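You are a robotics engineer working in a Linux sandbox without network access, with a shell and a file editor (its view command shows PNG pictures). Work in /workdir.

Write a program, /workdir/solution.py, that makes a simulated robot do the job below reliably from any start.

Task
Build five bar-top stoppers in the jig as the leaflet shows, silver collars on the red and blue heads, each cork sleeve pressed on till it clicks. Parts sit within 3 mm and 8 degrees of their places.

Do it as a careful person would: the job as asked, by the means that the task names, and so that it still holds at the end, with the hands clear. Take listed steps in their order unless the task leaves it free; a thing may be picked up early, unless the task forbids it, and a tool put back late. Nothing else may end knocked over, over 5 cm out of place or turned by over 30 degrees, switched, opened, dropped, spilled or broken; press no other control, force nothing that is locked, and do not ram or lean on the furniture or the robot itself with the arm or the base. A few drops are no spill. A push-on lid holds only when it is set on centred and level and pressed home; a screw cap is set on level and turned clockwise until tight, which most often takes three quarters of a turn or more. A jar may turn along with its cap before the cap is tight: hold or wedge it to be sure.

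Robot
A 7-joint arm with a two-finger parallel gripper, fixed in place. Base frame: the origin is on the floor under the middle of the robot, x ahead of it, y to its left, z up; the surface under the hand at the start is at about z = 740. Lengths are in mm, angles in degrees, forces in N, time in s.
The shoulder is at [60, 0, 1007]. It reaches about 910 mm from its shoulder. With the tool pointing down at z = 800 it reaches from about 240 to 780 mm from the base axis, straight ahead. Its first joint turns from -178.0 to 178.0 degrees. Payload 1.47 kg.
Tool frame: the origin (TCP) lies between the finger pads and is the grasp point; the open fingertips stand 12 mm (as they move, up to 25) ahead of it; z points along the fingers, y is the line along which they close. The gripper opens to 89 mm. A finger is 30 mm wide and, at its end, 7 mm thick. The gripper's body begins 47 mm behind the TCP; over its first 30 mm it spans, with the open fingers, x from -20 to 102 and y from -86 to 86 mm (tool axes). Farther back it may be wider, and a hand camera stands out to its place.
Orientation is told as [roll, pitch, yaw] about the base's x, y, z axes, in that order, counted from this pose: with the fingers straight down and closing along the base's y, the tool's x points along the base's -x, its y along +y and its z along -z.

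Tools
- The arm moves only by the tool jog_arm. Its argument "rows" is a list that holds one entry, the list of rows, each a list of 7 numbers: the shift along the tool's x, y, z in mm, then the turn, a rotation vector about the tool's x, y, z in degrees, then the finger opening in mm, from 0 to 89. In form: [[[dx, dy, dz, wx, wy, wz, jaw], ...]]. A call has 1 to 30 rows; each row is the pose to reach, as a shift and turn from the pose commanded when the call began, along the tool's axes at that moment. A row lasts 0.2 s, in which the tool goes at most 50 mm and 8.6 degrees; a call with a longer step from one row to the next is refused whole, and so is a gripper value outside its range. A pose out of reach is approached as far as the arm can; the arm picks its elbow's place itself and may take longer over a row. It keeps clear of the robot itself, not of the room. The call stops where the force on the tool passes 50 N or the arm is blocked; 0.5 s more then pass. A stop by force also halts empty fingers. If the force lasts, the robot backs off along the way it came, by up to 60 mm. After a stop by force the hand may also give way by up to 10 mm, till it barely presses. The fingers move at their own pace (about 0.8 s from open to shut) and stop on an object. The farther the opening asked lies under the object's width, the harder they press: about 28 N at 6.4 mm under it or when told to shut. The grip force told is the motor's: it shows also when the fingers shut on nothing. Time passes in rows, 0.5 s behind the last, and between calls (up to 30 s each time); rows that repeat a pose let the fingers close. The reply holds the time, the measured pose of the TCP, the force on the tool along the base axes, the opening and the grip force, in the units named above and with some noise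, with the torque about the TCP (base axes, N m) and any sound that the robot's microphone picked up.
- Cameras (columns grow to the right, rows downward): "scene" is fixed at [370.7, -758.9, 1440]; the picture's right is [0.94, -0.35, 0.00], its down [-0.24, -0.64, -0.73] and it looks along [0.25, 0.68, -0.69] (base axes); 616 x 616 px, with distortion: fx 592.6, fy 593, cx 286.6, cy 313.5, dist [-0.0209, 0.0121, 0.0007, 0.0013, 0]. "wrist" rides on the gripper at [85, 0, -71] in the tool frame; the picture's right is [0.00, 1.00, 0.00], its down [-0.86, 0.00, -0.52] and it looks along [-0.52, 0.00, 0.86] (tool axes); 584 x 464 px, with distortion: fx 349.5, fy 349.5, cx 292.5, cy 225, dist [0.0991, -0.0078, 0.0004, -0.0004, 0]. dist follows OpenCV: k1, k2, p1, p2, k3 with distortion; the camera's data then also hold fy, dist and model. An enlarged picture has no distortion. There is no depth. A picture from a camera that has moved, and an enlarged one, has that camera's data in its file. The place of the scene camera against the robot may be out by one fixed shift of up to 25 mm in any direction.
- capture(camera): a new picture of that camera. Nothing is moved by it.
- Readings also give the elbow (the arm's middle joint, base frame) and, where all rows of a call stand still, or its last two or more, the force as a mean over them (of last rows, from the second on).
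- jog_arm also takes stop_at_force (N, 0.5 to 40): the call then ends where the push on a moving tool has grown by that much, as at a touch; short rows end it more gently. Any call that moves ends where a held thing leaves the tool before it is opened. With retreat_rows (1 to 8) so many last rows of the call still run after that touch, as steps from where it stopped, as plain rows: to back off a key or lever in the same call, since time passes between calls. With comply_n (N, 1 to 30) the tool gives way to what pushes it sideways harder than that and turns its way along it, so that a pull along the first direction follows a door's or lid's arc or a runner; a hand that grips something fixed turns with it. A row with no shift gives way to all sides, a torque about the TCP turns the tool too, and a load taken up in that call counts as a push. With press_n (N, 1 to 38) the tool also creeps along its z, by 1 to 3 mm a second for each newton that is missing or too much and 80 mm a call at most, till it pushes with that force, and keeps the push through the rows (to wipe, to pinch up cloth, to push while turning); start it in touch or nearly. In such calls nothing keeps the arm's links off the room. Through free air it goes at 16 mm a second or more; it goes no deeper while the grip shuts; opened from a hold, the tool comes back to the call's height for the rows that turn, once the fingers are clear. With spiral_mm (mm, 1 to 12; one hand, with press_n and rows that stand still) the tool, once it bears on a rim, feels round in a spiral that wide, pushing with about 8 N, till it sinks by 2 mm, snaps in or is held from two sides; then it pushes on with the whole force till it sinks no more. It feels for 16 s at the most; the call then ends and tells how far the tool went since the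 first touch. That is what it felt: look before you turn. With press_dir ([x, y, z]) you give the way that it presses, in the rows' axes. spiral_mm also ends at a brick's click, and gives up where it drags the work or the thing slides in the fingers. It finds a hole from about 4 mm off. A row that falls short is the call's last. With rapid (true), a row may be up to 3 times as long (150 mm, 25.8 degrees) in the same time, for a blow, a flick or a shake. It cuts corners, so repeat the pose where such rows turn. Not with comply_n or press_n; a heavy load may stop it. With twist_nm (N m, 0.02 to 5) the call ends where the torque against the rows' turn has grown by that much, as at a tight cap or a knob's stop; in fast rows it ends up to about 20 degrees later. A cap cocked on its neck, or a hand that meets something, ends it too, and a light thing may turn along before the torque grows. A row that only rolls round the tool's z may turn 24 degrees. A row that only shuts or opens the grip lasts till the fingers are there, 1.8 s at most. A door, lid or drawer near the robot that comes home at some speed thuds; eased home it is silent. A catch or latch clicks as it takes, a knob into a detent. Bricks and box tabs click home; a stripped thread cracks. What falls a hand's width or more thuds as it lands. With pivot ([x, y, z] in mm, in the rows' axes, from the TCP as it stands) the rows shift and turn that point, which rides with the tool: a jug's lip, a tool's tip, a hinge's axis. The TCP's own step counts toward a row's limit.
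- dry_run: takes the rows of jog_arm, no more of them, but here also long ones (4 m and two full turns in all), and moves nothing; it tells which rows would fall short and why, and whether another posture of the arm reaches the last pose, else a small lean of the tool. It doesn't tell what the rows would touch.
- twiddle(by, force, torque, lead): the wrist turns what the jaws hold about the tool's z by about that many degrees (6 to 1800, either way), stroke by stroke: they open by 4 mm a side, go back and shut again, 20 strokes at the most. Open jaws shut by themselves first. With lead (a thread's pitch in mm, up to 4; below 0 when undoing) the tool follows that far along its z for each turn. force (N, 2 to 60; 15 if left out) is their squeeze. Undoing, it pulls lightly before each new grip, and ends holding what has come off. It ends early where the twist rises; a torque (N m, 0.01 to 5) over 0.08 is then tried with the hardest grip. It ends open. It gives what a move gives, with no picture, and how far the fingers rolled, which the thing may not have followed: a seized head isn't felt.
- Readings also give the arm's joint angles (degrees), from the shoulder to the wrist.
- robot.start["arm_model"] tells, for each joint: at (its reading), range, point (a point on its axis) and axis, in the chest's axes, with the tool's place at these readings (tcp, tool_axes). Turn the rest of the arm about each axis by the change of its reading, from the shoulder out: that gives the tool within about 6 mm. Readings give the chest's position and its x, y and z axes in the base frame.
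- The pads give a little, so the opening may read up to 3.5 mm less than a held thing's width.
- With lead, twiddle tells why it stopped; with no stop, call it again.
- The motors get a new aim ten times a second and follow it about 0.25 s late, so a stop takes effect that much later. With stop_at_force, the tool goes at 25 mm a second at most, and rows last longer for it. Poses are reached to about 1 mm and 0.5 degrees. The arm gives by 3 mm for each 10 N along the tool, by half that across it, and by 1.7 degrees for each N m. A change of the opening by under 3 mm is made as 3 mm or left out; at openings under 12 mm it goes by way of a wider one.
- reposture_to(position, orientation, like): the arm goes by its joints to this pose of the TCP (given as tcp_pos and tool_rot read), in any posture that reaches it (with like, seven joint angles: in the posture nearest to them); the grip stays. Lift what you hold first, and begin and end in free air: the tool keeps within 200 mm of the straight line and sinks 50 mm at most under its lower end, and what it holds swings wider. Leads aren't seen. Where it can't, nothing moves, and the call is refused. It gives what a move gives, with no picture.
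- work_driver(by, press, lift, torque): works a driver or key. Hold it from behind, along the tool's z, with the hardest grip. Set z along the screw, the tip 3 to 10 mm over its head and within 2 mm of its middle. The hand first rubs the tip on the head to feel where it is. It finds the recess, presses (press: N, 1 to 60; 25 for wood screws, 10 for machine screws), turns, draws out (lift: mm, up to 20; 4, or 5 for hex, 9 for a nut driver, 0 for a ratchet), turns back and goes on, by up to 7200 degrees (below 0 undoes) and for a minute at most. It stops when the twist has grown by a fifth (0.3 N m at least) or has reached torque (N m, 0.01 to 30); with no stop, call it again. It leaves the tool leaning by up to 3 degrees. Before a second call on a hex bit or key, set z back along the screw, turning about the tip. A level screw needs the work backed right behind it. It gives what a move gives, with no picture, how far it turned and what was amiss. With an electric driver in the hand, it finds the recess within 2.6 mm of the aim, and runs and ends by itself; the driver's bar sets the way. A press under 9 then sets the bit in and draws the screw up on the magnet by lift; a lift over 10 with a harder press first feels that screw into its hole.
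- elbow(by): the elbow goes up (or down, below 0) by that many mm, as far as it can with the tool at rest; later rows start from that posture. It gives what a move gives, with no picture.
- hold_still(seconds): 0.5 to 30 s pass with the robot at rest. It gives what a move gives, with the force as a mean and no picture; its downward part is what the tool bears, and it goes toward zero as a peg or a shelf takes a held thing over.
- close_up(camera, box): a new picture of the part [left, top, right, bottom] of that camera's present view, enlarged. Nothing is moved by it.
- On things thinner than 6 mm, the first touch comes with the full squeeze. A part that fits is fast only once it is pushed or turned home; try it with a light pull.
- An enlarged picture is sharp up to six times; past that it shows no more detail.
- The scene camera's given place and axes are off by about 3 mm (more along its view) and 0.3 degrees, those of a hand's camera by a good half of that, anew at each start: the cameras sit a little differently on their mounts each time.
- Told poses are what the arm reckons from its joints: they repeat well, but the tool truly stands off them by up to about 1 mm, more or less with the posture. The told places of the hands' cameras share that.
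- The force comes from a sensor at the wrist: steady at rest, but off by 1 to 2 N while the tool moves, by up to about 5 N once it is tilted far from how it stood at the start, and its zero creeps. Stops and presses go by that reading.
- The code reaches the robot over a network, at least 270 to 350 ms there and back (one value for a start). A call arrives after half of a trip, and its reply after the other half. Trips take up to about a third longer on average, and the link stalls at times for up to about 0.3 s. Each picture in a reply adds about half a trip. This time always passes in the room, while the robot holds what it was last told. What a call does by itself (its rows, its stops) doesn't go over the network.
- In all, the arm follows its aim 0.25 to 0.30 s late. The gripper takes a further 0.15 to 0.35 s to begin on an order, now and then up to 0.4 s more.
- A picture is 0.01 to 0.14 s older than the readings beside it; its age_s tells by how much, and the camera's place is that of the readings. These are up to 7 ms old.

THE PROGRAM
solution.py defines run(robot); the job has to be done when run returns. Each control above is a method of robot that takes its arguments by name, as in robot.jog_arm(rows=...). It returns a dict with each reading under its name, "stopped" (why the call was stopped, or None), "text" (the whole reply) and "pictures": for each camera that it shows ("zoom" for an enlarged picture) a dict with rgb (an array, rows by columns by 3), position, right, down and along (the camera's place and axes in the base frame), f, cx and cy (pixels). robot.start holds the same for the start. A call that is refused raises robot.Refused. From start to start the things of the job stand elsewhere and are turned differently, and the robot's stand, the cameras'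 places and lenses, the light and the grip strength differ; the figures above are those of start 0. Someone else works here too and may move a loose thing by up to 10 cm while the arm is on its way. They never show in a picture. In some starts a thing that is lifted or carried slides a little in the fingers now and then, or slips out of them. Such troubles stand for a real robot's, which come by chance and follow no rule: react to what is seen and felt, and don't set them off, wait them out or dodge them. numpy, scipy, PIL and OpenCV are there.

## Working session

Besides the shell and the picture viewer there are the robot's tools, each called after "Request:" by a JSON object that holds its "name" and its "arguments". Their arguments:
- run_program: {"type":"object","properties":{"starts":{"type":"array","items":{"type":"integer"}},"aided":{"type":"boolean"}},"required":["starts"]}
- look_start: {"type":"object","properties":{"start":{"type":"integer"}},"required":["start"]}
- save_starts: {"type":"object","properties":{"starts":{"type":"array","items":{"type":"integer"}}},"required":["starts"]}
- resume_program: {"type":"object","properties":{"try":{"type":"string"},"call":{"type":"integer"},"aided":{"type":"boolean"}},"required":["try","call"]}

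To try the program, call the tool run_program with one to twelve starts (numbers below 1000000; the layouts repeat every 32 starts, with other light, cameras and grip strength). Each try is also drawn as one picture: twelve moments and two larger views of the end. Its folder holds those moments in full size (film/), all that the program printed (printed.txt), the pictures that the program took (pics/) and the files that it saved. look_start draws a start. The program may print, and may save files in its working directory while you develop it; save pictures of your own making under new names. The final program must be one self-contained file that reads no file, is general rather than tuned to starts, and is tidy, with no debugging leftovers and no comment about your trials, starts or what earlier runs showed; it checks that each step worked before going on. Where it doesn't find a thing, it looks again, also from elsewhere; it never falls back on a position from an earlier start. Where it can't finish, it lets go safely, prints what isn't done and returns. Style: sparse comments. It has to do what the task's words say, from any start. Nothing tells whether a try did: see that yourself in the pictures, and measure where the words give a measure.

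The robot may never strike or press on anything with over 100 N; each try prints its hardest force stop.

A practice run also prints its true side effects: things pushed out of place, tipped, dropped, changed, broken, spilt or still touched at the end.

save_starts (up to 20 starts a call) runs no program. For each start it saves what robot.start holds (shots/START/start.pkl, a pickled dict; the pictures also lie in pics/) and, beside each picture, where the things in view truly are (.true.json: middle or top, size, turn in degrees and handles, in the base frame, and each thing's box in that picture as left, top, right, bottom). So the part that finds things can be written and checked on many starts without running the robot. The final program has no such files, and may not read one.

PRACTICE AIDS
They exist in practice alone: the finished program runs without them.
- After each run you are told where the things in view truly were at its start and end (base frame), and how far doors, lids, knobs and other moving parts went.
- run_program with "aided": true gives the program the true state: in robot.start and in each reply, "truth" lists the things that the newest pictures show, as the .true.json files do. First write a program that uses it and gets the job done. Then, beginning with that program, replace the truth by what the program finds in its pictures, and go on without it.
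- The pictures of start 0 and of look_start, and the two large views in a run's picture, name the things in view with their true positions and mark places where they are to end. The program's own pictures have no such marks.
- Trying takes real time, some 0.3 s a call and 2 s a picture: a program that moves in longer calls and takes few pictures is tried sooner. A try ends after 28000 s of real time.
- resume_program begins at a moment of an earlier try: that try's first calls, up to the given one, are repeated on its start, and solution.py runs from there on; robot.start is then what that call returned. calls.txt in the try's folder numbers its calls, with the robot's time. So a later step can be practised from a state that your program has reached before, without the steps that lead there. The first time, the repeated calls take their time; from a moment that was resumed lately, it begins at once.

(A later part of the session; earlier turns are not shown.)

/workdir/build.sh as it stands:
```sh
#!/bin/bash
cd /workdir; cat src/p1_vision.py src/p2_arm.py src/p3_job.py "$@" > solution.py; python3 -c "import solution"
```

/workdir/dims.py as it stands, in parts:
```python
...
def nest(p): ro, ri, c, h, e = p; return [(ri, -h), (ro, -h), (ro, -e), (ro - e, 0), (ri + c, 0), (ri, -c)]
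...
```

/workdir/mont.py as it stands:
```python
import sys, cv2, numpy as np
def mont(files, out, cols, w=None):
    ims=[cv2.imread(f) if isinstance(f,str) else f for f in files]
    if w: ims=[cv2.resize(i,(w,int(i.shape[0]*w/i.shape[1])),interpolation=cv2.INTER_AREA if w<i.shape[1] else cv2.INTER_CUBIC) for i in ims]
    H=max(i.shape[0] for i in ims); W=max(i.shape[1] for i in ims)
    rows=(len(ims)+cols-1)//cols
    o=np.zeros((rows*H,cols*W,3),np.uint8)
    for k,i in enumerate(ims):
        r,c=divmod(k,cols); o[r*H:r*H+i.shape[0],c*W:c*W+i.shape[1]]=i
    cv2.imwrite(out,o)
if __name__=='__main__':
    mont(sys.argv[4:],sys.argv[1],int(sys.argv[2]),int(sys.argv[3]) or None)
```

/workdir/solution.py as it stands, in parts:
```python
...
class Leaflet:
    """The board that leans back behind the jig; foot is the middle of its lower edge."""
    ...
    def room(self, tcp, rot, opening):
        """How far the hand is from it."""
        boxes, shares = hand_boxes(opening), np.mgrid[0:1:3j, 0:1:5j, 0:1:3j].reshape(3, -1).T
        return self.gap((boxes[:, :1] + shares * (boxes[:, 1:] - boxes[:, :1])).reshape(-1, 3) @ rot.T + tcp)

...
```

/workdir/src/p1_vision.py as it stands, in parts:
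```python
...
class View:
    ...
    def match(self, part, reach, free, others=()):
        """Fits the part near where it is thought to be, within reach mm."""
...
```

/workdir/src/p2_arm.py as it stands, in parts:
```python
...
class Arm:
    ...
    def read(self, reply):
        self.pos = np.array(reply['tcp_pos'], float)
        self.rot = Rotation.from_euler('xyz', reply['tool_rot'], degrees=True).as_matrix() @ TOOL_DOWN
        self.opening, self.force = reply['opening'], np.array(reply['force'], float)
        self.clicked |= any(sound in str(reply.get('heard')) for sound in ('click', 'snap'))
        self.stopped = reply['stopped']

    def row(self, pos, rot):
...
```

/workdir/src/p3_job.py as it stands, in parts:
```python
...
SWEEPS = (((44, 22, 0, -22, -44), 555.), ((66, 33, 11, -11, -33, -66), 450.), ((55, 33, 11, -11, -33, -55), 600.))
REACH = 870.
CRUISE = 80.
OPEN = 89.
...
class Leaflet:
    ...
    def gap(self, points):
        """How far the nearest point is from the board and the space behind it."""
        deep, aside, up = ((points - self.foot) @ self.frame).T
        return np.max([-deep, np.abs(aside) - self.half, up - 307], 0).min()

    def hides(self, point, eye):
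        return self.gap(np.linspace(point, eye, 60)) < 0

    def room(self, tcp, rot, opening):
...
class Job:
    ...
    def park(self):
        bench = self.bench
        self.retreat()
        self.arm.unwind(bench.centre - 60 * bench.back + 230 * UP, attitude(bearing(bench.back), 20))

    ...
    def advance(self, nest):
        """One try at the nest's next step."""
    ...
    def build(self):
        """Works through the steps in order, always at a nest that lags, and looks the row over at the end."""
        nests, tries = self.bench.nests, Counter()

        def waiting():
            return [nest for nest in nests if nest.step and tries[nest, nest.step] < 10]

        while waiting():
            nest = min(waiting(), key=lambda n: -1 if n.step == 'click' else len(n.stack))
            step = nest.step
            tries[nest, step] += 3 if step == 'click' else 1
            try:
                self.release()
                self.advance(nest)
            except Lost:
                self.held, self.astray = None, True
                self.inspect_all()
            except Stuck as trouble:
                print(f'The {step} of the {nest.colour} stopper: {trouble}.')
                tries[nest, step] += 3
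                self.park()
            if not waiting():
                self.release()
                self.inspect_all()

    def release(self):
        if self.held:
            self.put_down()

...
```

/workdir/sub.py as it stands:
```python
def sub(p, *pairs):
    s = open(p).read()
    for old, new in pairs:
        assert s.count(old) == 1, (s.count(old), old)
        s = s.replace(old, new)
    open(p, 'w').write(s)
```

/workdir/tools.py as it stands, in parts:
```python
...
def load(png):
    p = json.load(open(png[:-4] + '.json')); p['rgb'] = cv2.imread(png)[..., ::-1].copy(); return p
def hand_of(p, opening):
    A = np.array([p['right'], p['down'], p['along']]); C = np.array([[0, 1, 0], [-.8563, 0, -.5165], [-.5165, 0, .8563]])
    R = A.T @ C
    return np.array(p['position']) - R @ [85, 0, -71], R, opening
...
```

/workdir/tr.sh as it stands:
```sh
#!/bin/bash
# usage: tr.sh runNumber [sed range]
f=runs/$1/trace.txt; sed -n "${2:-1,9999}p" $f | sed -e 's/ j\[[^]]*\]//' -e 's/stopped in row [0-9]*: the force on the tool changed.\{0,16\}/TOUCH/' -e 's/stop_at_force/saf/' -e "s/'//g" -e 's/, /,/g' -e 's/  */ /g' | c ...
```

```bash
cd /workdir && cat > t_fail.py <<'EOF'
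from tools import *
import solution as S
from mont import mont
d='runs/022_start29/pics/'
F=sorted(glob.glob(d+'*.png'), key=lambda f:int(os.path.basename(f).split('_')[0]))
L=S.Leaflet(np.array([781,87.5,740]),-2.7); near=[]
for f in F[2:]:
    p=load(f); tcp,R,_=hand_of(p,89)
    if 'zoom' in f:
        continue
    if tcp[0]>700: print(os.path.basename(f),tcp,round(L.room(tcp,R,89)))
for f in F[2:]:
    p=json.load(open(f[:-4]+'.json'))
    if 'zoom' in f and p['position'][0]>800 and p['position'][1]<-60: near.append(f); print(os.path.basename(f),p['position'])
mont(near[:24],'/tmp/f.png',6,300)
EOF
python3 t_fail.py | head -60
```

```text
241_zoom.png [809.9, -84.3, 960.0]
243_zoom.png [824.0, -126.1, 960.1]
363_zoom.png [810.4, -85.5, 959.8]
365_zoom.png [822.8, -126.8, 960.4]
484_zoom.png [815.7, -162.9, 960.7]
488_zoom.png [829.7, -87.8, 960.2]
490_zoom.png [842.1, -129.0, 960.6]
585_zoom.png [808.3, -167.0, 960.4]
588_zoom.png [821.4, -90.9, 960.4]
590_zoom.png [835.0, -132.7, 960.6]
668_zoom.png [802.6, -80.6, 960.7]
765_zoom.png [808.2, -167.1, 960.2]
768_zoom.png [821.5, -91.3, 959.9]
770_zoom.png [835.1, -132.9, 959.7]
```

```bash
cd /workdir && n=$(grep -n "^  \[187\]" runs/025_start29/trace.txt | cut -d: -f1); sed -n "$n,$((n+44))p" runs/025_start29/trace.txt | cut -c1-330; echo; grep -c "out of reach" runs/02[05]*/trace.txt runs/01[5-7]*/trace.txt | grep -v ":0"; n=$(grep -n "^  \[150\]" runs/025_start93/trace.txt | cut -d: -f1); ./tr.sh 025_start93 $n,$((n+22)) 200
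```

```text
  [187] t401.0 jog_  p[584.6, -39.2, 845.2] r[-0.2, 0.1, -179.9] F[0.5, 1.0, 0.2] o88.8 g0.1 j[-32, 64, 66, 69, 124, -79, -153]  
  [188] close_up 
    match@188 <collar silver [584.24 -39.15 772.58] ax[0. 0. 1.] s0.93> d[-0.16 -0.46  0.  ]
inspect (<nest blue [584.72 -38.68 754.58]>, 2) -> None
stack blue 2 of 2 False
  [189] t404.1 jog_  p[654.4, 185.9, 847.9] r[-0.1, 14.0, -163.4] F[0.7, 0.8, 0.3] o88.8 g0.0 j[1, 72, 65, 43, 115, -75, -157]  
  [190] t405.4 jog_  p[663.4, 185.7, 848.0] r[0.1, 14.5, -163.0] F[0.8, 1.2, 0.3] o88.8 g0.0 j[6, 79, 82, 29, 98, -82, -162]  {'out of reach, approached as far as the arm can': 'row 1 (row 1: the arm is stretched; short by 11.0 mm and 0.0 degrees)'}
  [191] capture 
plan_grasp (<collar gold [681.6  188.58 743.47] ax[0. 0. 1.] s0.79>, view) -> <grip 11.3 [681.03 188.82 772.56] <yaw -23 tilt 20.0> 40.0>
locate (collar, gold, [584.87 -96.86 754.58]) -> (<collar gold [681.6  188.58 743.47] ax[0. 0. 1.] s0.79>, <grip 11.3 [681.03 188.82 772.56] <yaw -23 tilt 20.0> 40.0>)
  [192] t415.3 jog_  p[671.7, 186.4, 848.1] r[0.4, 17.5, 176.9] F[0.5, 1.0, 0.0] o40.0 g0.1 j[10, 79, 80, 26, 92, -82, -141]  {'out of reach, approached as far as the arm can': 'row 4 (row 4: the arm is stretched; short by 3.0 mm and 3.0 degrees)'}
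  [193] t418.4 jog_ {'stop_at_force': 4} p[677.6, 188.4, 799.3] r[0.4, 17.7, 177.0] F[0.9, 1.1, 0.5] o40.0 g0.0 j[10, 84, 79, 26, 91, -78, -140]  {'out of reach, approached as far as the arm can': 'row 11 (row 11: the arm is stretched; short by 5.0 mm and 0.0 degrees)'}
  [194] close_up 
    match@194 <collar gold [690.78 179.55 744.06] ax[0. 0. 1.] s0.12> d[ 9.18 -9.03  0.6 ]
grasp (<collar gold [681.6  188.58 743.47] ax[0. 0. 1.] s0.79>, <grip 11.3 [681.03 188.82 772.56] <yaw -23 tilt 20.0> 40.0>) -> False
held None
  [195] t420.4 jog_  p[676.8, 188.0, 823.3] r[0.3, 17.9, 177.1] F[0.6, 0.9, 0.4] o40.0 g0.0 j[10, 82, 80, 26, 92, -79, -141]  {'out of reach, approached as far as the arm can': 'row 3 (row 3: the arm is stretched; short by 7.0 mm and 0.0 degrees)'}
  [196] t422.3 jog_  p[675.1, 187.1, 828.0] r[0.3, 17.2, -179.0] F[0.8, 1.1, 0.1] o88.8 g0.0 j[8, 81, 82, 29, 91, -80, -144]  {'out of reach, approached as far as the arm can': 'row 2 (row 2: the arm is stretched; short by 8.0 mm and 6.0 degrees)'}
  [197] t423.3 jog_  p[673.6, 186.6, 836.2] r[0.3, 17.2, -179.0] F[0.9, 1.0, 0.3] o88.8 g0.0 j[11, 81, 82, 22, 91, -81, -148]  
  [198] t425.6 jog_  p[585.1, 186.6, 961.3] r[0.3, 17.2, -179.0] F[1.1, 1.0, 0.0] o88.8 g0.0 j[-13, 58, 81, 74, 109, -83, -121]  
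  [199] t430.7 repo  p[444.2, 399.5, 1041.0] r[0.0, 31.1, -134.0] F[1.1, 0.4, 0.1] o88.8 g0.1 j[45, -6, 1, 124, 0, 31, 0]  
  [200] capture 
  [201] t433.5 repo  p[566.5, 228.1, 1040.6] r[-0.1, 31.1, -155.8] F[1.0, 0.9, 0.4] o88.8 g0.0 j[24, -6, 0, 123, 0, 31, 0]  
  [202] capture 
  [203] t435.6 repo  p[614.2, 20.6, 1040.6] r[-0.2, 31.1, -178.1] F[1.3, 1.3, 0.6] o88.8 g0.1 j[3, -6, -1, 124, 0, 31, 0]  
  [204] capture 
  [205] t437.6 repo  p[581.2, -188.3, 1040.9] r[-0.3, 31.0, 160.1] F[1.0, 1.3, 0.3] o88.8 g0.0 j[-20, -6, 0, 124, 1, 31, 0]  
  [206] capture 
  [207] t440.4 repo  p[473.9, -369.5, 1040.7] r[-0.1, 31.0, 138.1] F[0.3, 1.7, 0.3] o88.8 g0.0 j[-40, -6, -2, 123, 0, 31, 0]  
  [208] capture 
  [209] t454.0 jog_  p[654.1, 101.9, 848.8] r[-0.1, 19.9, -171.1] F[0.8, 1.3, 0.3] o88.8 g0.0 j[-11, 24, 21, 115, -19, 23, 14]  
  [210] t455.9 jog_  p[696.7, 102.0, 848.6] r[-0.1, 19.9, -171.1] F[0.8, 1.2, 0.3] o88.8 g0.1 j[-9, 31, 20, 104, -20, 28, 13]  
  [211] capture 
plan_grasp (<collar gold [706.04 103.54 743.1 ] ax[0. 0. 1.] s0.75>, view) -> <grip 3.0 [706.04 103.54 768.56] <yaw -81 tilt 0.0> 40.0>
locate (collar, gold, [584.87 -96.86 754.58]) -> (<collar gold [706.04 103.54 743.1 ] ax[0. 0. 1.] s0.75>, <grip 3.0 [706.04 103.54 768.56] <yaw -81 tilt 0.0> 40.0>)
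  [212] t468.5 jog_  p[706.1, 103.2, 844.2] r[-0.1, 0.2, 99.3] F[0.0, 1.3, 0.5] o39.7 g0.1 j[8, 43, 2, 75, -1, 62, 90]  
  [213] t471.9 jog_ {'stop_at_force': 4} p[706.2, 103.2, 785.3] r[-0.1, 0.2, 99.3] F[0.5, 0.8, 0.4] o39.7 g0.0 j[8, 48, 1, 77, -1, 55, 90]  
  [214] close_up 
    match@214 <collar gold [705.28 103.6  740.91] ax[0. 0. 1.] s0.95> d[-0.75  0.06 -2.19]
  [215] t473.6 jog_  p[705.3, 103.8, 782.2] r[-0.1, 0.2, 99.3] F[0.1, 1.0, 0.1] o39.7 g0.1 j[8, 48, 1, 77, -1, 55, 91]  
  [216] t475.7 jog_ {'stop_at_force': 3.5} p[705.1, 103.7, 766.5] r[-0.1, 0.2, 99.3] F[0.4, 1.1, 0.1] o39.7 g0.1 j[8, 50, 1, 78, -1, 53, 90]  
  [217] t478.5 jog_  p[705.3, 103.8, 766.7] r[-0.1, 0.2, 99.3] F[0.6, 1.4, 2.5] o25.9 g27.3 j[8, 50, 1, 78, -1, 53, 90]  
  [218] close_up 
    match@218 <collar gold [704.78 103.77 740.58] ax[0. 0. 1.] s0.93> d[-0.46 -0.06  0.  ]
fit_held (view, <collar gold [ 0.01  0.02 26.14] ax[ 0. -0. -1.] s0.93>) -> <collar gold [ 0.4   0.02 25.7 ] ax[ 0. -0. -1.] s0.93>

runs/020_start103/trace.txt:2
runs/025_start29/trace.txt:5
runs/016_start44/trace.txt:7
 [150] close_up 
 match@150 <collar silver [583.5 77.96 773.23] ax[0. 0. 1.] s0.93> d[-0.29 0.1 0. ]
inspect (<nest red [583.89 78.28 755.23]>,2) -> None
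stack red 2 of 2 False
 [151] t341.9 jog_ p[505.0,23.6,845.2] r[0.0,0.2,-177.0] F[0.3,0.4,0.1] o88.8 g0.0 
 [152] capture 
plan_grasp (<collar gold [505.85 23.7 741.95] ax[0. 0. 1.] s0.82>,view) -> <grip 0.3 [505.85 23.7 767.41] <yaw 13 tilt 0.0> 40.0>
locate (collar,gold,[584.11 20.14 755.21]) -> (<collar gold [505.85 23.7 741.95] ax[0. 0. 1.] s0.82>,<grip 0.3 [505.85 23.7 767.41] <yaw 13 tilt 0.0> 40.0>)
 [153] t350.2 jog_ p[506.0,24.2,845.2] r[0.0,0.2,-167.2] F[0.2,-0.2,0.5] o40.0 g0.1 
 [154] t353.9 jog_ {saf: 4} p[505.8,23.5,784.0] r[0.0,0.2,-167.2] F[0.4,0.4,0.2] o40.0 g0.0 
 [155] close_up 
 match@155 <collar gold [495.87 32.65 742.15] ax[0. 0. 1.] s0.07> d[-9.98 8.95 0.2 ]
grasp (<collar gold [505.85 23.7 741.95] ax[0. 0. 1.] s0.82>,<grip 0.3 [505.85 23.7 767.41] <yaw 13 tilt 0.0> 40.0>) -> False
held None
 [156] t356.7 jog_ p[504.9,23.7,844.9] r[0.0,0.2,-167.2] F[0.2,0.7,0.0] o40.0 g0.0 
 [157] t358.6 jog_ p[506.6,23.6,845.9] r[-0.1,-0.2,-176.8] F[0.3,0.2,0.4] o88.8 g0.0 
 [158] capture 
 [159] t361.9 jog_ p[497.0,76.4,846.1] r[-0.2,-0.2,-170.0] F[0.4,0.2,0.0] o88.8 g0.1 
 [160] capture 
plan_grasp (<collar gold [497.38 76.71 741.73] ax[0. 0. 1.] s0.82>,view) -> <grip 1.7 [497.38 76.71 767.19] <yaw 60 tilt 0.0> 40.0>
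locate (collar,gold,[584.11 20.14 755.21]) -> (<collar gold [497.38 76.71 741.73] ax[0. 0. 1.] s0.82>,<grip 1.7 [497.38 76.71 767.19] <yaw 60 tilt 0.0> 40.0>)
 [161] t370.0 jog_ p[497.2,76.5,845.4] r[-0.1,-0.2,-120.1] F[0.2,0.3,-0.2] o40.0 g0.0 
 [162] t373.7 jog_ {saf: 4} p[497.9,77.1,783.5] r[-0.2,-0.2,-120.1] F[0.1,0.6,0.3] o40.0 g0.0 
```

View /tmp/f.png

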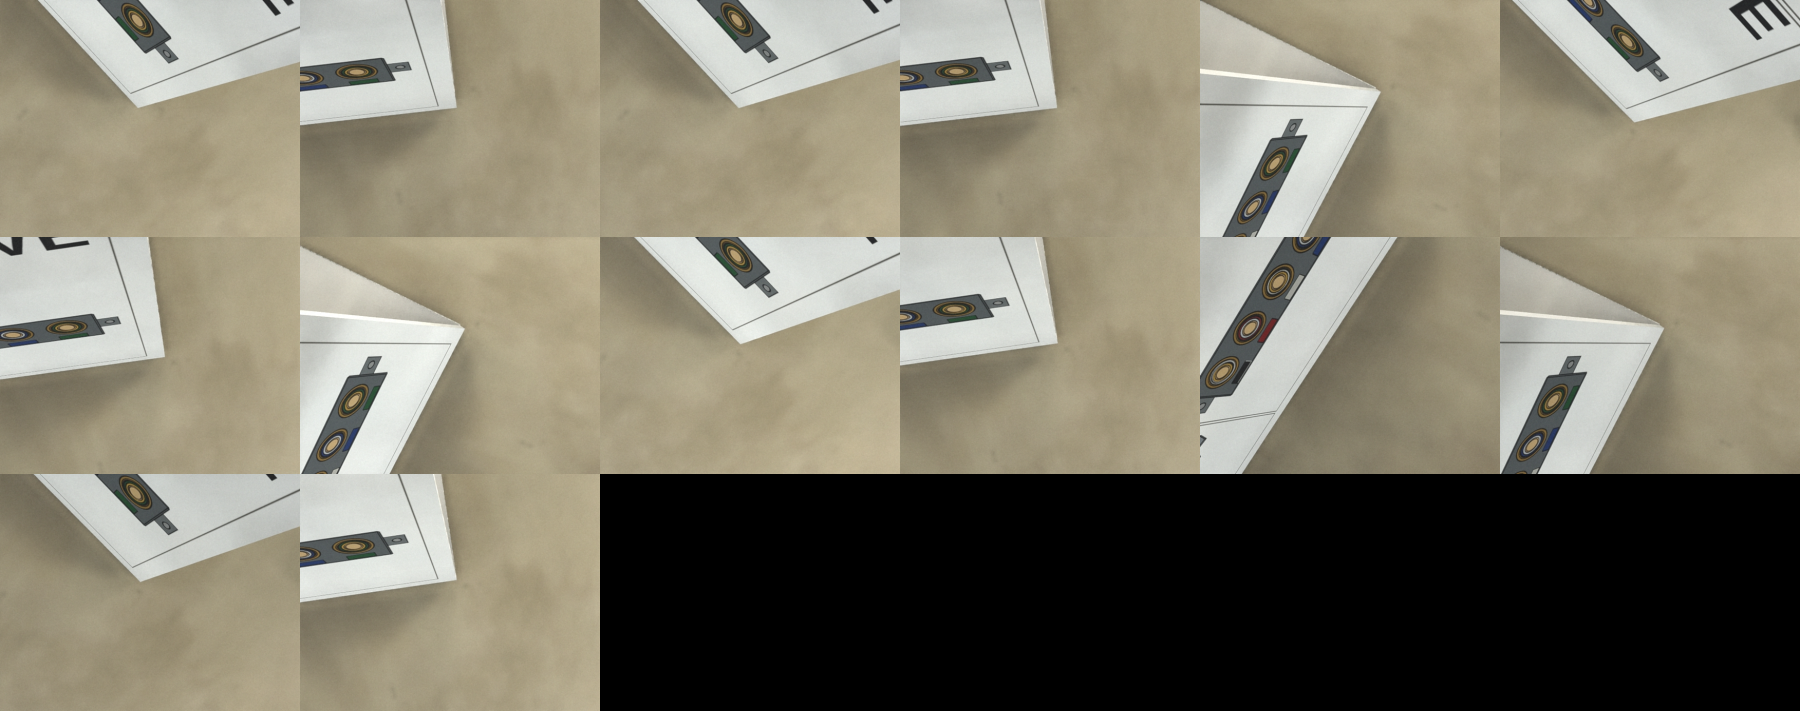

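```bash
cd /workdir && cat > t_post.py <<'EOF'
import re,glob,sys,numpy as np
for d in sorted(glob.glob('runs/0*/trace.txt')):
    if d[5:8] not in sys.argv[1:]: continue
    J=[(int(m.group(1)),[int(x) for x in m.group(2).split(',')]) for l in open(d) if (m:=re.match(r'  \[(\d+)\].* j\[([^\]]*)\]',l))]
    if not J: continue
    n=np.array([c for c,_ in J]); j=np.array([x for _,x in J])
    bad=n[(j[:,5]<0)|(abs(j[:,4])>90)]
    print(d[5:-10], 'j2',j[:,1].max(),'|j3|',abs(j[:,2]).max(),'|j5|',abs(j[:,4]).max(),'j6min',j[:,5].min(),'flipped',len(bad),bad[:1],bad[-1:])
EOF
python3 t_post.py 015 016 017 020 025; grep -E "^  \[(17[0-9]|18[0-9])\]" runs/025_start29/trace.txt | sed -E 's/ F\[[^]]*\]//' | cut -c1-170 | grep jog; grep -n "out of reach" -B3 runs/020_start103/trace.txt | cut -c1-250 | head -12;  grep -n "out of reach" runs/016_start44/trace.txt | cut -c1-250 | head -4
```

```text
015_start33 j2 69 |j3| 56 |j5| 42 j6min -27 flipped 5 [206] [210]
015_start36 j2 63 |j3| 33 |j5| 35 j6min 6 flipped 0 [] []
015_start37 j2 71 |j3| 125 |j5| 110 j6min 6 flipped 10 [105] [212]
015_start38 j2 67 |j3| 56 |j5| 38 j6min 6 flipped 0 [] []
015_start39 j2 68 |j3| 53 |j5| 32 j6min -8 flipped 2 [461] [464]
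015_start40 j2 60 |j3| 59 |j5| 38 j6min 6 flipped 0 [] []
016_start32 j2 64 |j3| 55 |j5| 60 j6min -71 flipped 15 [303] [576]
016_start34 j2 67 |j3| 58 |j5| 143 j6min 5 flipped 12 [171] [529]
016_start41 j2 62 |j3| 44 |j5| 85 j6min 1 flipped 0 [] []
016_start42 j2 52 |j3| 56 |j5| 100 j6min 2 flipped 2 [441] [442]
016_start43 j2 66 |j3| 32 |j5| 108 j6min -80 flipped 10 [359] [453]
016_start44 j2 92 |j3| 104 |j5| 116 j6min -18 flipped 18 [390] [789]
017_start45 j2 71 |j3| 28 |j5| 15 j6min 2 flipped 0 [] []
017_start46 j2 62 |j3| 34 |j5| 26 j6min 0 flipped 0 [] []
017_start47 j2 -5 |j3| 7 |j5| 1 j6min 31 flipped 0 [] []
017_start65 j2 37 |j3| 56 |j5| 30 j6min 6 flipped 0 [] []
017_start67 j2 59 |j3| 42 |j5| 23 j6min -20 flipped 5 [136] [140]
017_start68 j2 64 |j3| 40 |j5| 88 j6min 0 flipped 0 [] []
017_start69 j2 20 |j3| 19 |j5| 37 j6min 6 flipped 0 [] []
017_start70 j2 -6 |j3| 3 |j5| 1 j6min 31 flipped 0 [] []
017_start71 j2 64 |j3| 21 |j5| 31 j6min 4 flipped 0 [] []
017_start72 j2 64 |j3| 21 |j5| 17 j6min 4 flipped 0 [] []
017_start73 j2 66 |j3| 22 |j5| 14 j6min 5 flipped 0 [] []
017_start74 j2 47 |j3| 29 |j5| 27 j6min 3 flipped 0 [] []
020_start100 j2 64 |j3| 72 |j5| 108 j6min -4 flipped 10 [122] [559]
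020_start103 j2 68 |j3| 134 |j5| 93 j6min -6 flipped 13 [214] [697]
020_start104 j2 64 |j3| 32 |j5| 25 j6min 4 flipped 0 [] []
020_start64 j2 66 |j3| 56 |j5| 37 j6min -1 flipped 2 [250] [251]
020_start69 j2 74 |j3| 62 |j5| 92 j6min -10 flipped 6 [194] [392]
020_start78 j2 72 |j3| 69 |j5| 125 j6min -96 flipped 12 [173] [236]
020_start79 j2 73 |j3| 53 |j5| 87 j6min 3 flipped 0 [] []
025_start29 j2 84 |j3| 82 |j5| 124 j6min -83 flipped 14 [181] [198]
025_start49 j2 62 |j3| 56 |j5| 56 j6min -2 flipped 2 [216] [217]
025_start55 j2 63 |j3| 24 |j5| 11 j6min -12 flipped 4 [151] [154]
025_start57 j2 67 |j3| 24 |j5| 16 j6min 1 flipped 0 [] []
025_start61 j2 73 |j3| 68 |j5| 154 j6min -27 flipped 31 [138] [231]
025_start93 j2 74 |j3| 58 |j5| 41 j6min -25 flipped 6 [191] [197]
  [170] t365.0 jog_  p[850.3, -198.7, 990.5] r[-0.1, 30.3, 165.8] o88.8 g0.1 j[-10, 59, -13, 36, 13, 56, -4]  
  [171] t367.5 jog_  p[853.1, -204.5, 889.2] r[0.0, 37.5, -164.3] o40.0 g0.0 j[-22, 61, 8, 51, 22, 40, -49]  
  [172] t369.4 jog_  p[853.7, -205.0, 848.7] r[-0.1, 37.5, -164.3] o40.0 g0.0 j[-22, 64, 9, 51, 23, 36, -51]  
  [173] t373.0 jog_ {'stop_at_force': 4} p[853.2, -204.6, 786.9] r[-0.1, 37.5, -164.3] o40.0 g0.1 j[-22, 70, 10, 50, 23, 32, -54]  
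  [175] t374.7 jog_  p[853.2, -204.6, 787.1] r[0.0, 37.5, -164.3] o40.0 g0.2 j[-22, 70, 10, 50, 23, 32, -54]  
  [176] t376.7 jog_ {'stop_at_force': 3.5} p[854.1, -205.4, 770.5] r[0.0, 37.5, -164.3] o40.0 g0.0 j[-22, 73, 11, 48, 23, 31, -55]  
  [177] t379.6 jog_  p[853.6, -205.2, 770.9] r[0.1, 37.6, -164.2] o25.9 g27.0 j[-22, 72, 11, 48, 23, 31, -55]  
  [179] t382.5 jog_  p[853.8, -205.4, 850.6] r[0.0, 37.5, -164.2] o25.9 g27.3 j[-22, 64, 9, 51, 22, 36, -51]  
  [180] t384.8 jog_  p[655.1, -205.7, 850.2] r[0.0, 37.5, -164.3] o25.9 g27.5 j[-45, 28, 26, 113, 46, 16, -82]  
  [181] t387.4 jog_  p[575.3, -38.5, 851.0] r[0.0, 37.5, -179.6] o25.9 g27.1 j[-59, 27, 70, 136, 73, -26, -82]  
  [183] t390.0 jog_ {'stop_at_force': 8} p[574.7, -38.6, 835.2] r[0.0, 37.5, -179.6] o25.9 g27.1 j[-59, 32, 69, 138, 66, -30, -78]  
  [184] t394.7 jog_ {'stop_at_force': 4} p[575.1, -38.8, 802.9] r[0.0, 37.5, -179.6] o25.7 g26.8 j[-57, 41, 67, 138, 57, -36, -74] stopped in row 19: TOUCH 
  [185] t396.4 jog_  p[575.1, -38.8, 802.9] r[0.0, 37.5, -179.6] o34.3 g0.0 j[-57, 41, 67, 138, 57, -36, -74]  
  [186] t398.3 jog_  p[575.4, -38.8, 849.5] r[0.0, 37.6, -179.6] o34.3 g0.1 j[-59, 28, 70, 136, 72, -26, -81]  
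  [187] t401.0 jog_  p[584.6, -39.2, 845.2] r[-0.2, 0.1, -179.9] o88.8 g0.1 j[-32, 64, 66, 69, 124, -79, -153]  
  [189] t404.1 jog_  p[654.4, 185.9, 847.9] r[-0.1, 14.0, -163.4] o88.8 g0.0 j[1, 72, 65, 43, 115, -75, -157]  
1072-    match@629 <sleeve cork [583.55 -22.35 780.23] ax[0. 0. 1.] s0.92> d[-0.83 -0.24  0.  ]
1073-inspect (<nest red [584.03 -21.87 754.23]>, 3) -> None
1074-stack red 3 of 3 True
1075:  [630] t1432.4 jog_  p[547.5, -405.3, 844.8] r[0.2, 0.1, 142.4] F[1.1, 0.6, -0.3] o88.9 g0.2 j[-175, -79, 90, 77, 79, 92, -35]  {'out of reach, approached as far as the arm can': 'row 12 (row 12: joint 1 at its end (1 is at the shoulder); short
1076:  [631] t1433.7 jog_  p[548.6, -404.2, 857.6] r[0.1, 0.1, 142.9] F[0.9, 0.7, -0.1] o88.9 g0.2 j[-175, -75, 93, 77, 75, 91, -35]  {'out of reach, approached as far as the arm can': 'row 2 (row 2: joint 1 at its end (1 is at the shoulder); short b
1024:  [641] t1427.1 jog_  p[352.4, -620.1, 854.9] r[-3.9, -13.9, -36.0] F[-0.6, 0.3, -0.3] o20.1 g22.6 j[-112, 78, 87, 80, -83, 76, -175]  {'out of reach, approached as far as the arm can': 'row 5 (row 5: joint 7 at its end (1 is at the shoulder); s
1025:  [642] t1428.4 jog_  p[351.5, -619.2, 854.3] r[-3.9, -13.8, -35.6] F[-1.1, -0.1, -0.3] o20.1 g21.9 j[-112, 83, 92, 80, -88, 80, -175]  {'out of reach, approached as far as the arm can': 'row 1 (row 1: joint 7 at its end (1 is at the shoulder); 
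1026:  [643] t1429.5 jog_  p[349.0, -620.0, 854.3] r[-3.8, -13.8, -35.6] F[-1.2, 0.2, -0.2] o20.1 g22.2 j[-112, 83, 92, 80, -88, 80, -176]  {'out of reach, approached as far as the arm can': 'row 1 (row 1: joint 7 at its end (1 is at the shoulder); s
1033:  [649] t1450.6 jog_  p[242.7, -451.8, 870.3] r[-5.2, -13.0, -24.2] F[-1.2, -0.2, -0.1] o44.3 g0.0 j[-148, 87, 102, 127, -86, 86, -175]  {'out of reach, approached as far as the arm can': 'row 3 (row 3: joint 7 at its end (1 is at the shoulder);
```

```bash
cd /workdir && python3 - <<'EOF'
from sub import sub
sub('src/p2_arm.py',
('''        self.stopped = reply['stopped']
''', '''        self.stopped, self.joints = reply['stopped'], reply['joint angles']

    @property
    def contorted(self):
        """Whether the elbow has swung far aside or the wrist has flipped, which shortens the reach."""
        return max(abs(self.joints[2]), abs(self.joints[4])) > 60 or self.joints[5] < 0
'''))
sub('src/p3_job.py',
('''        return self.gap(np.linspace(point, eye, 60)) < 0
''', '''        return self.gap(np.linspace(point, eye, 60)) < 5
'''),
('''REACH = 870.
''', '''# Nothing farther from the shoulder can be taken.
REACH = 870.
'''),
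('''                self.release()
                self.advance(nest)
            except Lost:
''', '''                self.release()
                if self.arm.contorted:
                    self.park()
                self.advance(nest)
            except Lost:
                print(f'The {step} of the {nest.colour} stopper slipped out of the fingers.')
'''),
)
EOF
./build.sh && awk 'length>120 {print FNR": "length}' solution.py; python3 -m pyflakes solution.py 2>&1 | head; wc -l solution.py; sed -n '/^class Leaflet/,/def read_marks/p' solution.py; rm -rf src_v6; cp -r src src_v6; md5sum solution.py
```

```text
python3.13: No module named pyflakes
1517 solution.py
class Leaflet:
    """The board that leans back behind the jig; foot is the middle of its lower edge."""
    foot: np.ndarray
    yaw: float
    half: float = 214.

    @property
    def frame(self):
        """Into its face, along its lower edge, and up its face."""
        return turn([0, 0, self.yaw]) @ turn([0, 30, 0])

    def gap(self, points):
        """How far the nearest point is from the board and the space behind it."""
        deep, aside, up = ((points - self.foot) @ self.frame).T
        return np.max([-deep, np.abs(aside) - self.half, up - 307], 0).min()

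    def hides(self, point, eye):
        return self.gap(np.linspace(point, eye, 60)) < 5

    def room(self, tcp, rot, opening):
        """How far the hand is from it."""
        boxes, shares = hand_boxes(opening), np.mgrid[0:1:3j, 0:1:5j, 0:1:3j].reshape(3, -1).T
        return self.gap((boxes[:, :1] + shares * (boxes[:, 1:] - boxes[:, :1])).reshape(-1, 3) @ rot.T + tcp)

    def lift(self, tcp, rot, opening):
        """How much higher the hand must be to keep well clear of it."""
        return next((lift for lift in range(0, 300, 10) if self.room(tcp + UP * lift, rot, opening) > 15), 300)


class Bench:
    """What is known of the jig, the leaflet and the loose parts."""

    def __init__(self, scene):
        self.table = 740.
        self.centre = scene.meet(scene.centre, UP * self.table)
        self.back = heading(azimuth(self.centre))
        self.nests, self.loose, self.overview = [], [], []
        self.grey = self.leaflet = None

    @property
    def along(self):
        return np.cross(self.back, UP)

    def behind(self, point):
        return (point - self.centre) @ self.back

    def find_jig(self, views):
        """Five rings in a row; returns their places."""
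        rings = []
        for view in views:
            for ring in strongest(view.scan([Part('nest', UP * (self.table + PLATE))]), 20):
                rings.append(fit([view], ring, SHIFTS, spans=(2, 1.2, 0.8)))
        places = np.array([ring.pos for ring in strongest(rings, 20) if ring.support > 0.55]).reshape(-1, 3)
        best, least = None, 5.
        for a in places:
            for b in places:
                if abs(flat(b - a) - 4 * PITCH) < 12:
                    row = np.linspace(a, b, 5)
                    miss = flat(row[:, None] - places).min(1).max()
                    if miss < least:
                        best, least = row, miss
        return best

    def set_jig(self, row):
        self.centre = row.mean(0)
        self.back = unit(np.cross(row[-1] - row[0], UP))
        self.back *= np.sign(self.back @ (self.centre - SHOULDER))
        # Until the leaflet is found, it counts as a wall without ends.
        self.leaflet = Leaflet(self.centre - UP * PLATE + 220 * self.back, bearing(self.back), np.inf)

    def find_leaflet(self, views):
        """Fits the board's lower edge and sides to where the pictures show paper."""
        half, papers = Leaflet.half, [is_paper(view.smooth, self.grey) for view in views]
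        across = (-20, -8, -3, 3, 8, 20)
        rim = [([0, y, d], d) for y in np.linspace(4 - half, half - 4, 30) for d in across]
        rim += [([0, side * (half - d), z], d) for side in (-1, 1) for z in range(10, 60, 10) for d in across]
        points, signs = np.array([point for point, _ in rim]), np.sign([d for _, d in rim])

        def board(x):
            return Leaflet(self.centre - UP * PLATE + x[0] * self.back + x[1] * self.along, bearing(self.back) + x[2])

        def score(x):
            leaflet = board(x)
            places, total = points @ leaflet.frame.T + leaflet.foot, 0
            for view, paper in zip(views, papers):
                u, v = np.round(view.project(places)).astype(int).T
                seen = (u >= 0) & (v >= 0) & (u < view.size[0]) & (v < view.size[1])
                total += signs[seen] @ paper[v[seen], u[seen]]
            return total

        best = max(product(range(100, 321, 20), range(-200, 201, 20), range(-24, 25, 6)), key=score)
        for step in ([6, 12, 2], [3, 6, 1], [1.5, 2, 0.5]):
            best = max(best + np.mgrid[-2:3, -6:7, -2:3].reshape(3, -1).T * step, key=score)
        if score(best) > 80:
            self.leaflet = board(best)

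    def read_marks(self, row, views):
d43114a1736bc5a3b61ed92d8cbc5e8d  solution.py
```

```bash
cd /workdir && python3 -c "
import pickle; s=pickle.load(open('shots/29/start.pkl','rb')); print(s['joint angles'], s['stopped'])"
```

```text
[-43.3, 0.1, -0.6, 104.5, 0.0, 75.3, 136.1] None
```

Request:
{"name": "run_program", "arguments": {"starts": [157,158,140,132,150,143,131]}}

```text
start 157: the program ran to its end; ended at 911 s after 381 calls; force stops 0; side effects: none; picture: runs/026_start157/film.png
truly, at the start (base frame, mm): stopper head middle [512.0, 431.0, 766.0], turned -56.0 degrees; stopper collar middle [679.0, 102.0, 744.0], turned 72.0 degrees; stopper head middle [505.0, 313.0, 766.0], turned -56.0 degrees; stopper collar middle [862.0, -202.0, 744.0], turned 49.0 degrees; stopper head middle [436.0, 416.0, 766.0], turned -56.0 degrees; stopper collar middle [681.0, 189.0, 744.0], turned -129.0 degrees; stopper head middle [548.0, 378.0, 766.0], turned -56.0 degrees; stopper collar middle [701.0, 29.0, 744.0], turned -34.0 degrees; stopper head middle [471.0, 364.0, 766.0], turned -56.0 degrees; stopper collar middle [506.0, 23.0, 744.0], turned 66.0 degrees; cork sleeve middle [555.0, -278.0, 756.0], turned -98.0 degrees; cork sleeve middle [547.0, -340.0, 756.0], turned -98.0 degrees; cork sleeve middle [538.0, -401.0, 756.0], turned -98.0 degrees; cork sleeve middle [622.0, -318.0, 756.0], turned -98.0 degrees; cork sleeve middle [614.0, -381.0, 756.0], turned -98.0 degrees; head tray middle [500.0, 384.0, 747.0], turned -56.0 degrees
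truly, at the end (base frame, mm): stopper head middle [585.0, 136.0, 776.0], turned -78.0 degrees; stopper collar middle [585.0, 20.0, 776.0], turned 123.0 degrees; stopper head middle [585.0, 78.0, 776.0], turned -77.0 degrees; stopper collar middle [585.0, 78.0, 776.0], turned 49.0 degrees; stopper head middle [585.0, 20.0, 776.0], turned -102.0 degrees; stopper collar middle [585.0, 136.0, 776.0], turned -57.0 degrees; stopper head middle [585.0, -38.0, 776.0], turned -78.0 degrees; stopper collar middle [585.0, -38.0, 776.0], turned 26.0 degrees; stopper head middle [585.0, -96.0, 776.0], turned -98.0 degrees; stopper collar middle [585.0, -96.0, 776.0], turned 34.0 degrees; cork sleeve middle [585.0, -96.0, 793.0], turned -109.0 degrees; cork sleeve middle [585.0, 20.0, 793.0], turned -111.0 degrees; cork sleeve middle [585.0, 136.0, 793.0], turned -115.0 degrees; cork sleeve middle [585.0, -38.0, 793.0], turned -108.0 degrees; cork sleeve middle [585.0, 78.0, 793.0], turned -106.0 degrees; leaflet middle [874.0, 83.0, 873.0], turned -93.0 degrees
All five stoppers are built, and each sleeve clicked.

start 158: the program ran to its end; ended at 961 s after 377 calls; force stops 0; side effects: none; picture: runs/026_start158/film.png
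truly, at the start (base frame, mm): stopper head middle [525.0, 262.0, 766.0], turned -103.0 degrees; stopper collar middle [455.0, -92.0, 744.0], turned 139.0 degrees; stopper head middle [433.0, 187.0, 766.0], turned -103.0 degrees; stopper collar middle [678.0, 148.0, 744.0], turned 32.0 degrees; stopper head middle [462.0, 308.0, 766.0], turned -103.0 degrees; stopper collar middle [391.0, -70.0, 744.0], turned -33.0 degrees; stopper head middle [510.0, 200.0, 766.0], turned -103.0 degrees; stopper collar middle [626.0, 163.0, 744.0], turned -26.0 degrees; stopper head middle [447.0, 247.0, 766.0], turned -103.0 degrees; stopper collar middle [678.0, -220.0, 744.0], turned 72.0 degrees; cork sleeve middle [499.0, -352.0, 756.0], turned -104.0 degrees; cork sleeve middle [484.0, -413.0, 756.0], turned -104.0 degrees; cork sleeve middle [469.0, -473.0, 756.0], turned -104.0 degrees; cork sleeve middle [562.0, -398.0, 756.0], turned -104.0 degrees; cork sleeve middle [546.0, -461.0, 756.0], turned -104.0 degrees; head tray middle [482.0, 239.0, 747.0], turned -103.0 degrees
truly, at the end (base frame, mm): stopper head middle [585.0, 36.0, 776.0], turned -127.0 degrees; stopper collar middle [585.0, 36.0, 776.0], turned -168.0 degrees; stopper head middle [585.0, -22.0, 776.0], turned -114.0 degrees; stopper collar middle [585.0, -138.0, 776.0], turned 52.0 degrees; stopper head middle [585.0, -80.0, 776.0], turned -133.0 degrees; stopper collar middle [585.0, -196.0, 776.0], turned 78.0 degrees; stopper head middle [585.0, -138.0, 776.0], turned -113.0 degrees; stopper collar middle [586.0, -22.0, 776.0], turned -11.0 degrees; stopper head middle [585.0, -196.0, 776.0], turned -122.0 degrees; stopper collar middle [585.0, -80.0, 776.0], turned 134.0 degrees; cork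 sleeve middle [585.0, 36.0, 793.0], turned -111.0 degrees; cork sleeve middle [585.0, -80.0, 793.0], turned -115.0 degrees; cork sleeve middle [585.0, -196.0, 793.0], turned -110.0 degrees; cork sleeve middle [585.0, -22.0, 793.0], turned -107.0 degrees; cork sleeve middle [585.0, -138.0, 793.0], turned -110.0 degrees; leaflet middle [846.0, -159.0, 873.0], turned -79.0 degrees
All five stoppers are built, and each sleeve clicked.

start 140: the program ran to its end; ended at 898 s after 390 calls; force stops 0; side effects: none; picture: runs/026_start140/film.png
truly, at the start (base frame, mm): stopper head middle [644.0, -346.0, 766.0], turned -171.0 degrees; stopper collar middle [275.0, -468.0, 744.0], turned 100.0 degrees; stopper head middle [540.0, -289.0, 766.0], turned -171.0 degrees; stopper collar middle [386.0, -625.0, 744.0], turned 113.0 degrees; stopper head middle [663.0, -270.0, 766.0], turned -171.0 degrees; stopper collar middle [234.0, -424.0, 744.0], turned -153.0 degrees; stopper head middle [581.0, -356.0, 766.0], turned -171.0 degrees; stopper collar middle [379.0, -720.0, 744.0], turned -177.0 degrees; stopper head middle [602.0, -280.0, 766.0], turned -171.0 degrees; stopper collar middle [223.0, -551.0, 744.0], turned 63.0 degrees; cork sleeve middle [169.0, -661.0, 756.0], turned -148.0 degrees; cork sleeve middle [116.0, -693.0, 756.0], turned -148.0 degrees; cork sleeve middle [64.0, -726.0, 756.0], turned -148.0 degrees; cork sleeve middle [182.0, -738.0, 756.0], turned -148.0 degrees; cork sleeve middle [127.0, -771.0, 756.0], turned -148.0 degrees
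truly, at the end (base frame, mm): stopper head middle [439.0, -459.0, 776.0], turned 158.0 degrees; stopper collar middle [357.0, -541.0, 776.0], turned 179.0 degrees; stopper head middle [398.0, -500.0, 776.0], turned 171.0 degrees; stopper collar middle [317.0, -582.0, 776.0], turned 168.0 degrees; stopper head middle [357.0, -541.0, 776.0], turned 164.0 degrees; stopper collar middle [439.0, -459.0, 776.0], turned -99.0 degrees; stopper head middle [317.0, -582.0, 776.0], turned -179.0 degrees; stopper collar middle [398.0, -500.0, 776.0], turned -114.0 degrees; stopper head middle [275.0, -623.0, 776.0], turned 171.0 degrees; stopper collar middle [275.0, -622.0, 776.0], turned 53.0 degrees; cork sleeve middle [275.0, -623.0, 793.0], turned -154.0 degrees; cork sleeve middle [357.0, -541.0, 793.0], turned -158.0 degrees; cork sleeve middle [439.0, -459.0, 793.0], turned -152.0 degrees; cork sleeve middle [317.0, -582.0, 793.0], turned -151.0 degrees; cork sleeve middle [398.0, -500.0, 793.0], turned -150.0 degrees; leaflet middle [568.0, -727.0, 873.0], turned -135.0 degrees
All five stoppers are built, and each sleeve clicked.

start 132: the program ran to its end; ended at 1202 s after 470 calls; force stops 0; side effects: none; picture: runs/026_start132/film.png
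truly, at the start (base frame, mm): stopper head middle [545.0, 245.0, 766.0], turned -107.0 degrees; stopper collar middle [592.0, -347.0, 744.0], turned 121.0 degrees; stopper head middle [449.0, 175.0, 766.0], turned -107.0 degrees; stopper collar middle [765.0, 39.0, 744.0], turned 75.0 degrees; stopper head middle [484.0, 294.0, 766.0], turned -107.0 degrees; stopper collar middle [477.0, -132.0, 744.0], turned -21.0 degrees; stopper head middle [526.0, 183.0, 766.0], turned -107.0 degrees; stopper collar middle [432.0, -75.0, 744.0], turned -88.0 degrees; stopper head middle [466.0, 234.0, 766.0], turned -107.0 degrees; stopper collar middle [425.0, -304.0, 744.0], turned -83.0 degrees; cork sleeve middle [485.0, -442.0, 756.0], turned -87.0 degrees; cork sleeve middle [488.0, -504.0, 756.0], turned -87.0 degrees; cork sleeve middle [491.0, -566.0, 756.0], turned -87.0 degrees; cork sleeve middle [558.0, -469.0, 756.0], turned -87.0 degrees; cork sleeve middle [561.0, -533.0, 756.0], turned -87.0 degrees; leaflet middle [837.0, -234.0, 873.0], turned -90.0 degrees
truly, at the end (base frame, mm): stopper head middle [585.0, -14.0, 776.0], turned -128.0 degrees; stopper collar middle [585.0, -246.0, 776.0], turned 106.0 degrees; stopper head middle [585.0, -72.0, 776.0], turned -122.0 degrees; stopper collar middle [585.0, -72.0, 776.0], turned 105.0 degrees; stopper head middle [585.0, -130.0, 776.0], turned -143.0 degrees; stopper collar middle [585.0, -130.0, 776.0], turned 51.0 degrees; stopper head middle [585.0, -188.0, 776.0], turned -108.0 degrees; stopper collar middle [585.0, -188.0, 776.0], turned -33.0 degrees; stopper head middle [585.0, -246.0, 776.0], turned -127.0 degrees; stopper collar middle [585.0, -14.0, 776.0], turned -83.0 degrees; cork sleeve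 middle [585.0, -246.0, 793.0], turned -91.0 degrees; cork sleeve middle [585.0, -130.0, 793.0], turned -98.0 degrees; cork sleeve middle [585.0, -14.0, 793.0], turned -103.0 degrees; cork sleeve middle [585.0, -188.0, 793.0], turned -99.0 degrees; cork sleeve middle [585.0, -72.0, 793.0], turned -79.0 degrees; leaflet middle [837.0, -234.0, 873.0], turned -90.0 degrees
All five stoppers are built, and each sleeve clicked.

start 150: the program ran to its end; ended at 996 s after 390 calls; force stops 0; side effects: none; picture: runs/026_start150/film.png
truly, at the start (base frame, mm): stopper head middle [623.0, 509.0, 766.0], turned -121.0 degrees; stopper collar middle [693.0, 190.0, 744.0], turned -145.0 degrees; stopper head middle [513.0, 465.0, 766.0], turned -121.0 degrees; stopper collar middle [640.0, 51.0, 744.0], turned 151.0 degrees; stopper head middle [577.0, 571.0, 766.0], turned -121.0 degrees; stopper collar middle [471.0, 120.0, 744.0], turned -25.0 degrees; stopper head middle [590.0, 454.0, 766.0], turned -121.0 degrees; stopper collar middle [464.0, 241.0, 744.0], turned 73.0 degrees; stopper head middle [545.0, 518.0, 766.0], turned -121.0 degrees; stopper collar middle [725.0, -250.0, 744.0], turned -87.0 degrees; cork sleeve middle [546.0, -95.0, 756.0], turned -123.0 degrees; cork sleeve middle [512.0, -148.0, 756.0], turned -123.0 degrees; cork sleeve middle [479.0, -200.0, 756.0], turned -123.0 degrees; cork sleeve middle [590.0, -160.0, 756.0], turned -123.0 degrees; cork sleeve middle [555.0, -213.0, 756.0], turned -123.0 degrees; sleeve tray middle [542.0, -167.0, 747.0], turned -123.0 degrees
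truly, at the end (base frame, mm): stopper head middle [585.0, 236.0, 776.0], turned -139.0 degrees; stopper collar middle [585.0, 236.0, 776.0], turned -95.0 degrees; stopper head middle [585.0, 178.0, 776.0], turned -149.0 degrees; stopper collar middle [585.0, 178.0, 776.0], turned 161.0 degrees; stopper head middle [585.0, 120.0, 776.0], turned -158.0 degrees; stopper collar middle [585.0, 120.0, 776.0], turned 40.0 degrees; stopper head middle [585.0, 62.0, 776.0], turned -162.0 degrees; stopper collar middle [585.0, 62.0, 776.0], turned 63.0 degrees; stopper head middle [585.0, 4.0, 776.0], turned -160.0 degrees; stopper collar middle [585.0, 4.0, 776.0], turned -93.0 degrees; cork sleeve middle [585.0, 236.0, 793.0], turned -72.0 degrees; cork sleeve middle [585.0, 178.0, 793.0], turned -149.0 degrees; cork sleeve middle [585.0, 4.0, 793.0], turned -141.0 degrees; cork sleeve middle [585.0, 120.0, 793.0], turned -55.0 degrees; cork sleeve middle [585.0, 62.0, 793.0], turned -130.0 degrees; leaflet middle [834.0, 37.0, 873.0], turned -90.0 degrees
All five stoppers are built, and each sleeve clicked.

start 143: the program ran to its end; ended at 924 s after 379 calls; force stops 0; side effects: none; picture: runs/026_start143/film.png
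truly, at the start (base frame, mm): stopper head middle [644.0, 181.0, 766.0], turned -100.0 degrees; stopper collar middle [472.0, -405.0, 744.0], turned 129.0 degrees; stopper head middle [557.0, 101.0, 766.0], turned -100.0 degrees; stopper collar middle [480.0, -167.0, 744.0], turned -16.0 degrees; stopper head middle [579.0, 223.0, 766.0], turned -100.0 degrees; stopper collar middle [423.0, -221.0, 744.0], turned -137.0 degrees; stopper head middle [633.0, 118.0, 766.0], turned -100.0 degrees; stopper collar middle [503.0, -97.0, 744.0], turned 66.0 degrees; stopper head middle [568.0, 162.0, 766.0], turned -100.0 degrees; stopper collar middle [708.0, -135.0, 744.0], turned 151.0 degrees; cork sleeve middle [602.0, -389.0, 756.0], turned -81.0 degrees; cork sleeve middle [611.0, -451.0, 756.0], turned -81.0 degrees; cork sleeve middle [621.0, -512.0, 756.0], turned -81.0 degrees; cork sleeve middle [677.0, -408.0, 756.0], turned -81.0 degrees; cork sleeve middle [687.0, -471.0, 756.0], turned -81.0 degrees
truly, at the end (base frame, mm): stopper head middle [585.0, -14.0, 776.0], turned -119.0 degrees; stopper collar middle [586.0, -14.0, 776.0], turned 140.0 degrees; stopper head middle [585.0, -72.0, 776.0], turned -116.0 degrees; stopper collar middle [585.0, -188.0, 776.0], turned 37.0 degrees; stopper head middle [585.0, -130.0, 776.0], turned -123.0 degrees; stopper collar middle [585.0, -246.0, 776.0], turned -136.0 degrees; stopper head middle [585.0, -188.0, 776.0], turned -117.0 degrees; stopper collar middle [585.0, -72.0, 776.0], turned 109.0 degrees; stopper head middle [585.0, -246.0, 776.0], turned -119.0 degrees; stopper collar middle [585.0, -130.0, 776.0], turned 132.0 degrees; cork sleeve middle [585.0, -246.0, 793.0], turned -86.0 degrees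; cork sleeve middle [585.0, -130.0, 793.0], turned -106.0 degrees; cork sleeve middle [585.0, -14.0, 793.0], turned -76.0 degrees; cork sleeve middle [585.0, -188.0, 793.0], turned -92.0 degrees; cork sleeve middle [585.0, -72.0, 793.0], turned -84.0 degrees; leaflet middle [871.0, -147.0, 873.0], turned -88.0 degrees
All five stoppers are built, and each sleeve clicked.

start 131: the program ran to its end; ended at 952 s after 374 calls; force stops 0; side effects: none; picture: runs/026_start131/film.png
truly, at the start (base frame, mm): stopper head middle [568.0, 304.0, 766.0], turned -52.0 degrees; stopper collar middle [694.0, -152.0, 744.0], turned 31.0 degrees; stopper head middle [568.0, 185.0, 766.0], turned -52.0 degrees; stopper collar middle [533.0, -18.0, 744.0], turned -77.0 degrees; stopper head middle [492.0, 283.0, 766.0], turned -52.0 degrees; stopper collar middle [526.0, -108.0, 744.0], turned -65.0 degrees; stopper head middle [607.0, 253.0, 766.0], turned -52.0 degrees; stopper collar middle [686.0, -62.0, 744.0], turned -77.0 degrees; stopper head middle [530.0, 234.0, 766.0], turned -52.0 degrees; stopper collar middle [736.0, -66.0, 744.0], turned 33.0 degrees; cork sleeve middle [573.0, -310.0, 756.0], turned -109.0 degrees; cork sleeve middle [553.0, -368.0, 756.0], turned -109.0 degrees; cork sleeve middle [533.0, -427.0, 756.0], turned -109.0 degrees; cork sleeve middle [631.0, -361.0, 756.0], turned -109.0 degrees; cork sleeve middle [611.0, -422.0, 756.0], turned -109.0 degrees; sleeve tray middle [587.0, -380.0, 747.0], turned -109.0 degrees
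truly, at the end (base frame, mm): stopper head middle [635.0, 86.0, 776.0], turned -64.0 degrees; stopper collar middle [635.0, -146.0, 776.0], turned 26.0 degrees; stopper head middle [635.0, 28.0, 776.0], turned -67.0 degrees; stopper collar middle [635.0, 28.0, 776.0], turned 4.0 degrees; stopper head middle [635.0, -30.0, 776.0], turned -78.0 degrees; stopper collar middle [635.0, 86.0, 776.0], turned 11.0 degrees; stopper head middle [635.0, -88.0, 776.0], turned -91.0 degrees; stopper collar middle [635.0, -88.0, 776.0], turned -82.0 degrees; stopper head middle [635.0, -146.0, 776.0], turned -66.0 degrees; stopper collar middle [635.0, -30.0, 776.0], turned 91.0 degrees; cork sleeve middle [635.0, -146.0, 793.0], turned -115.0 degrees; cork sleeve middle [635.0, -30.0, 793.0], turned -137.0 degrees; cork sleeve middle [635.0, 86.0, 793.0], turned -113.0 degrees; cork sleeve middle [635.0, -88.0, 793.0], turned -98.0 degrees; cork sleeve middle [635.0, 28.0, 793.0], turned -118.0 degrees; leaflet middle [890.0, -133.0, 873.0], turned -89.0 degrees
All five stoppers are built, and each sleeve clicked.
```

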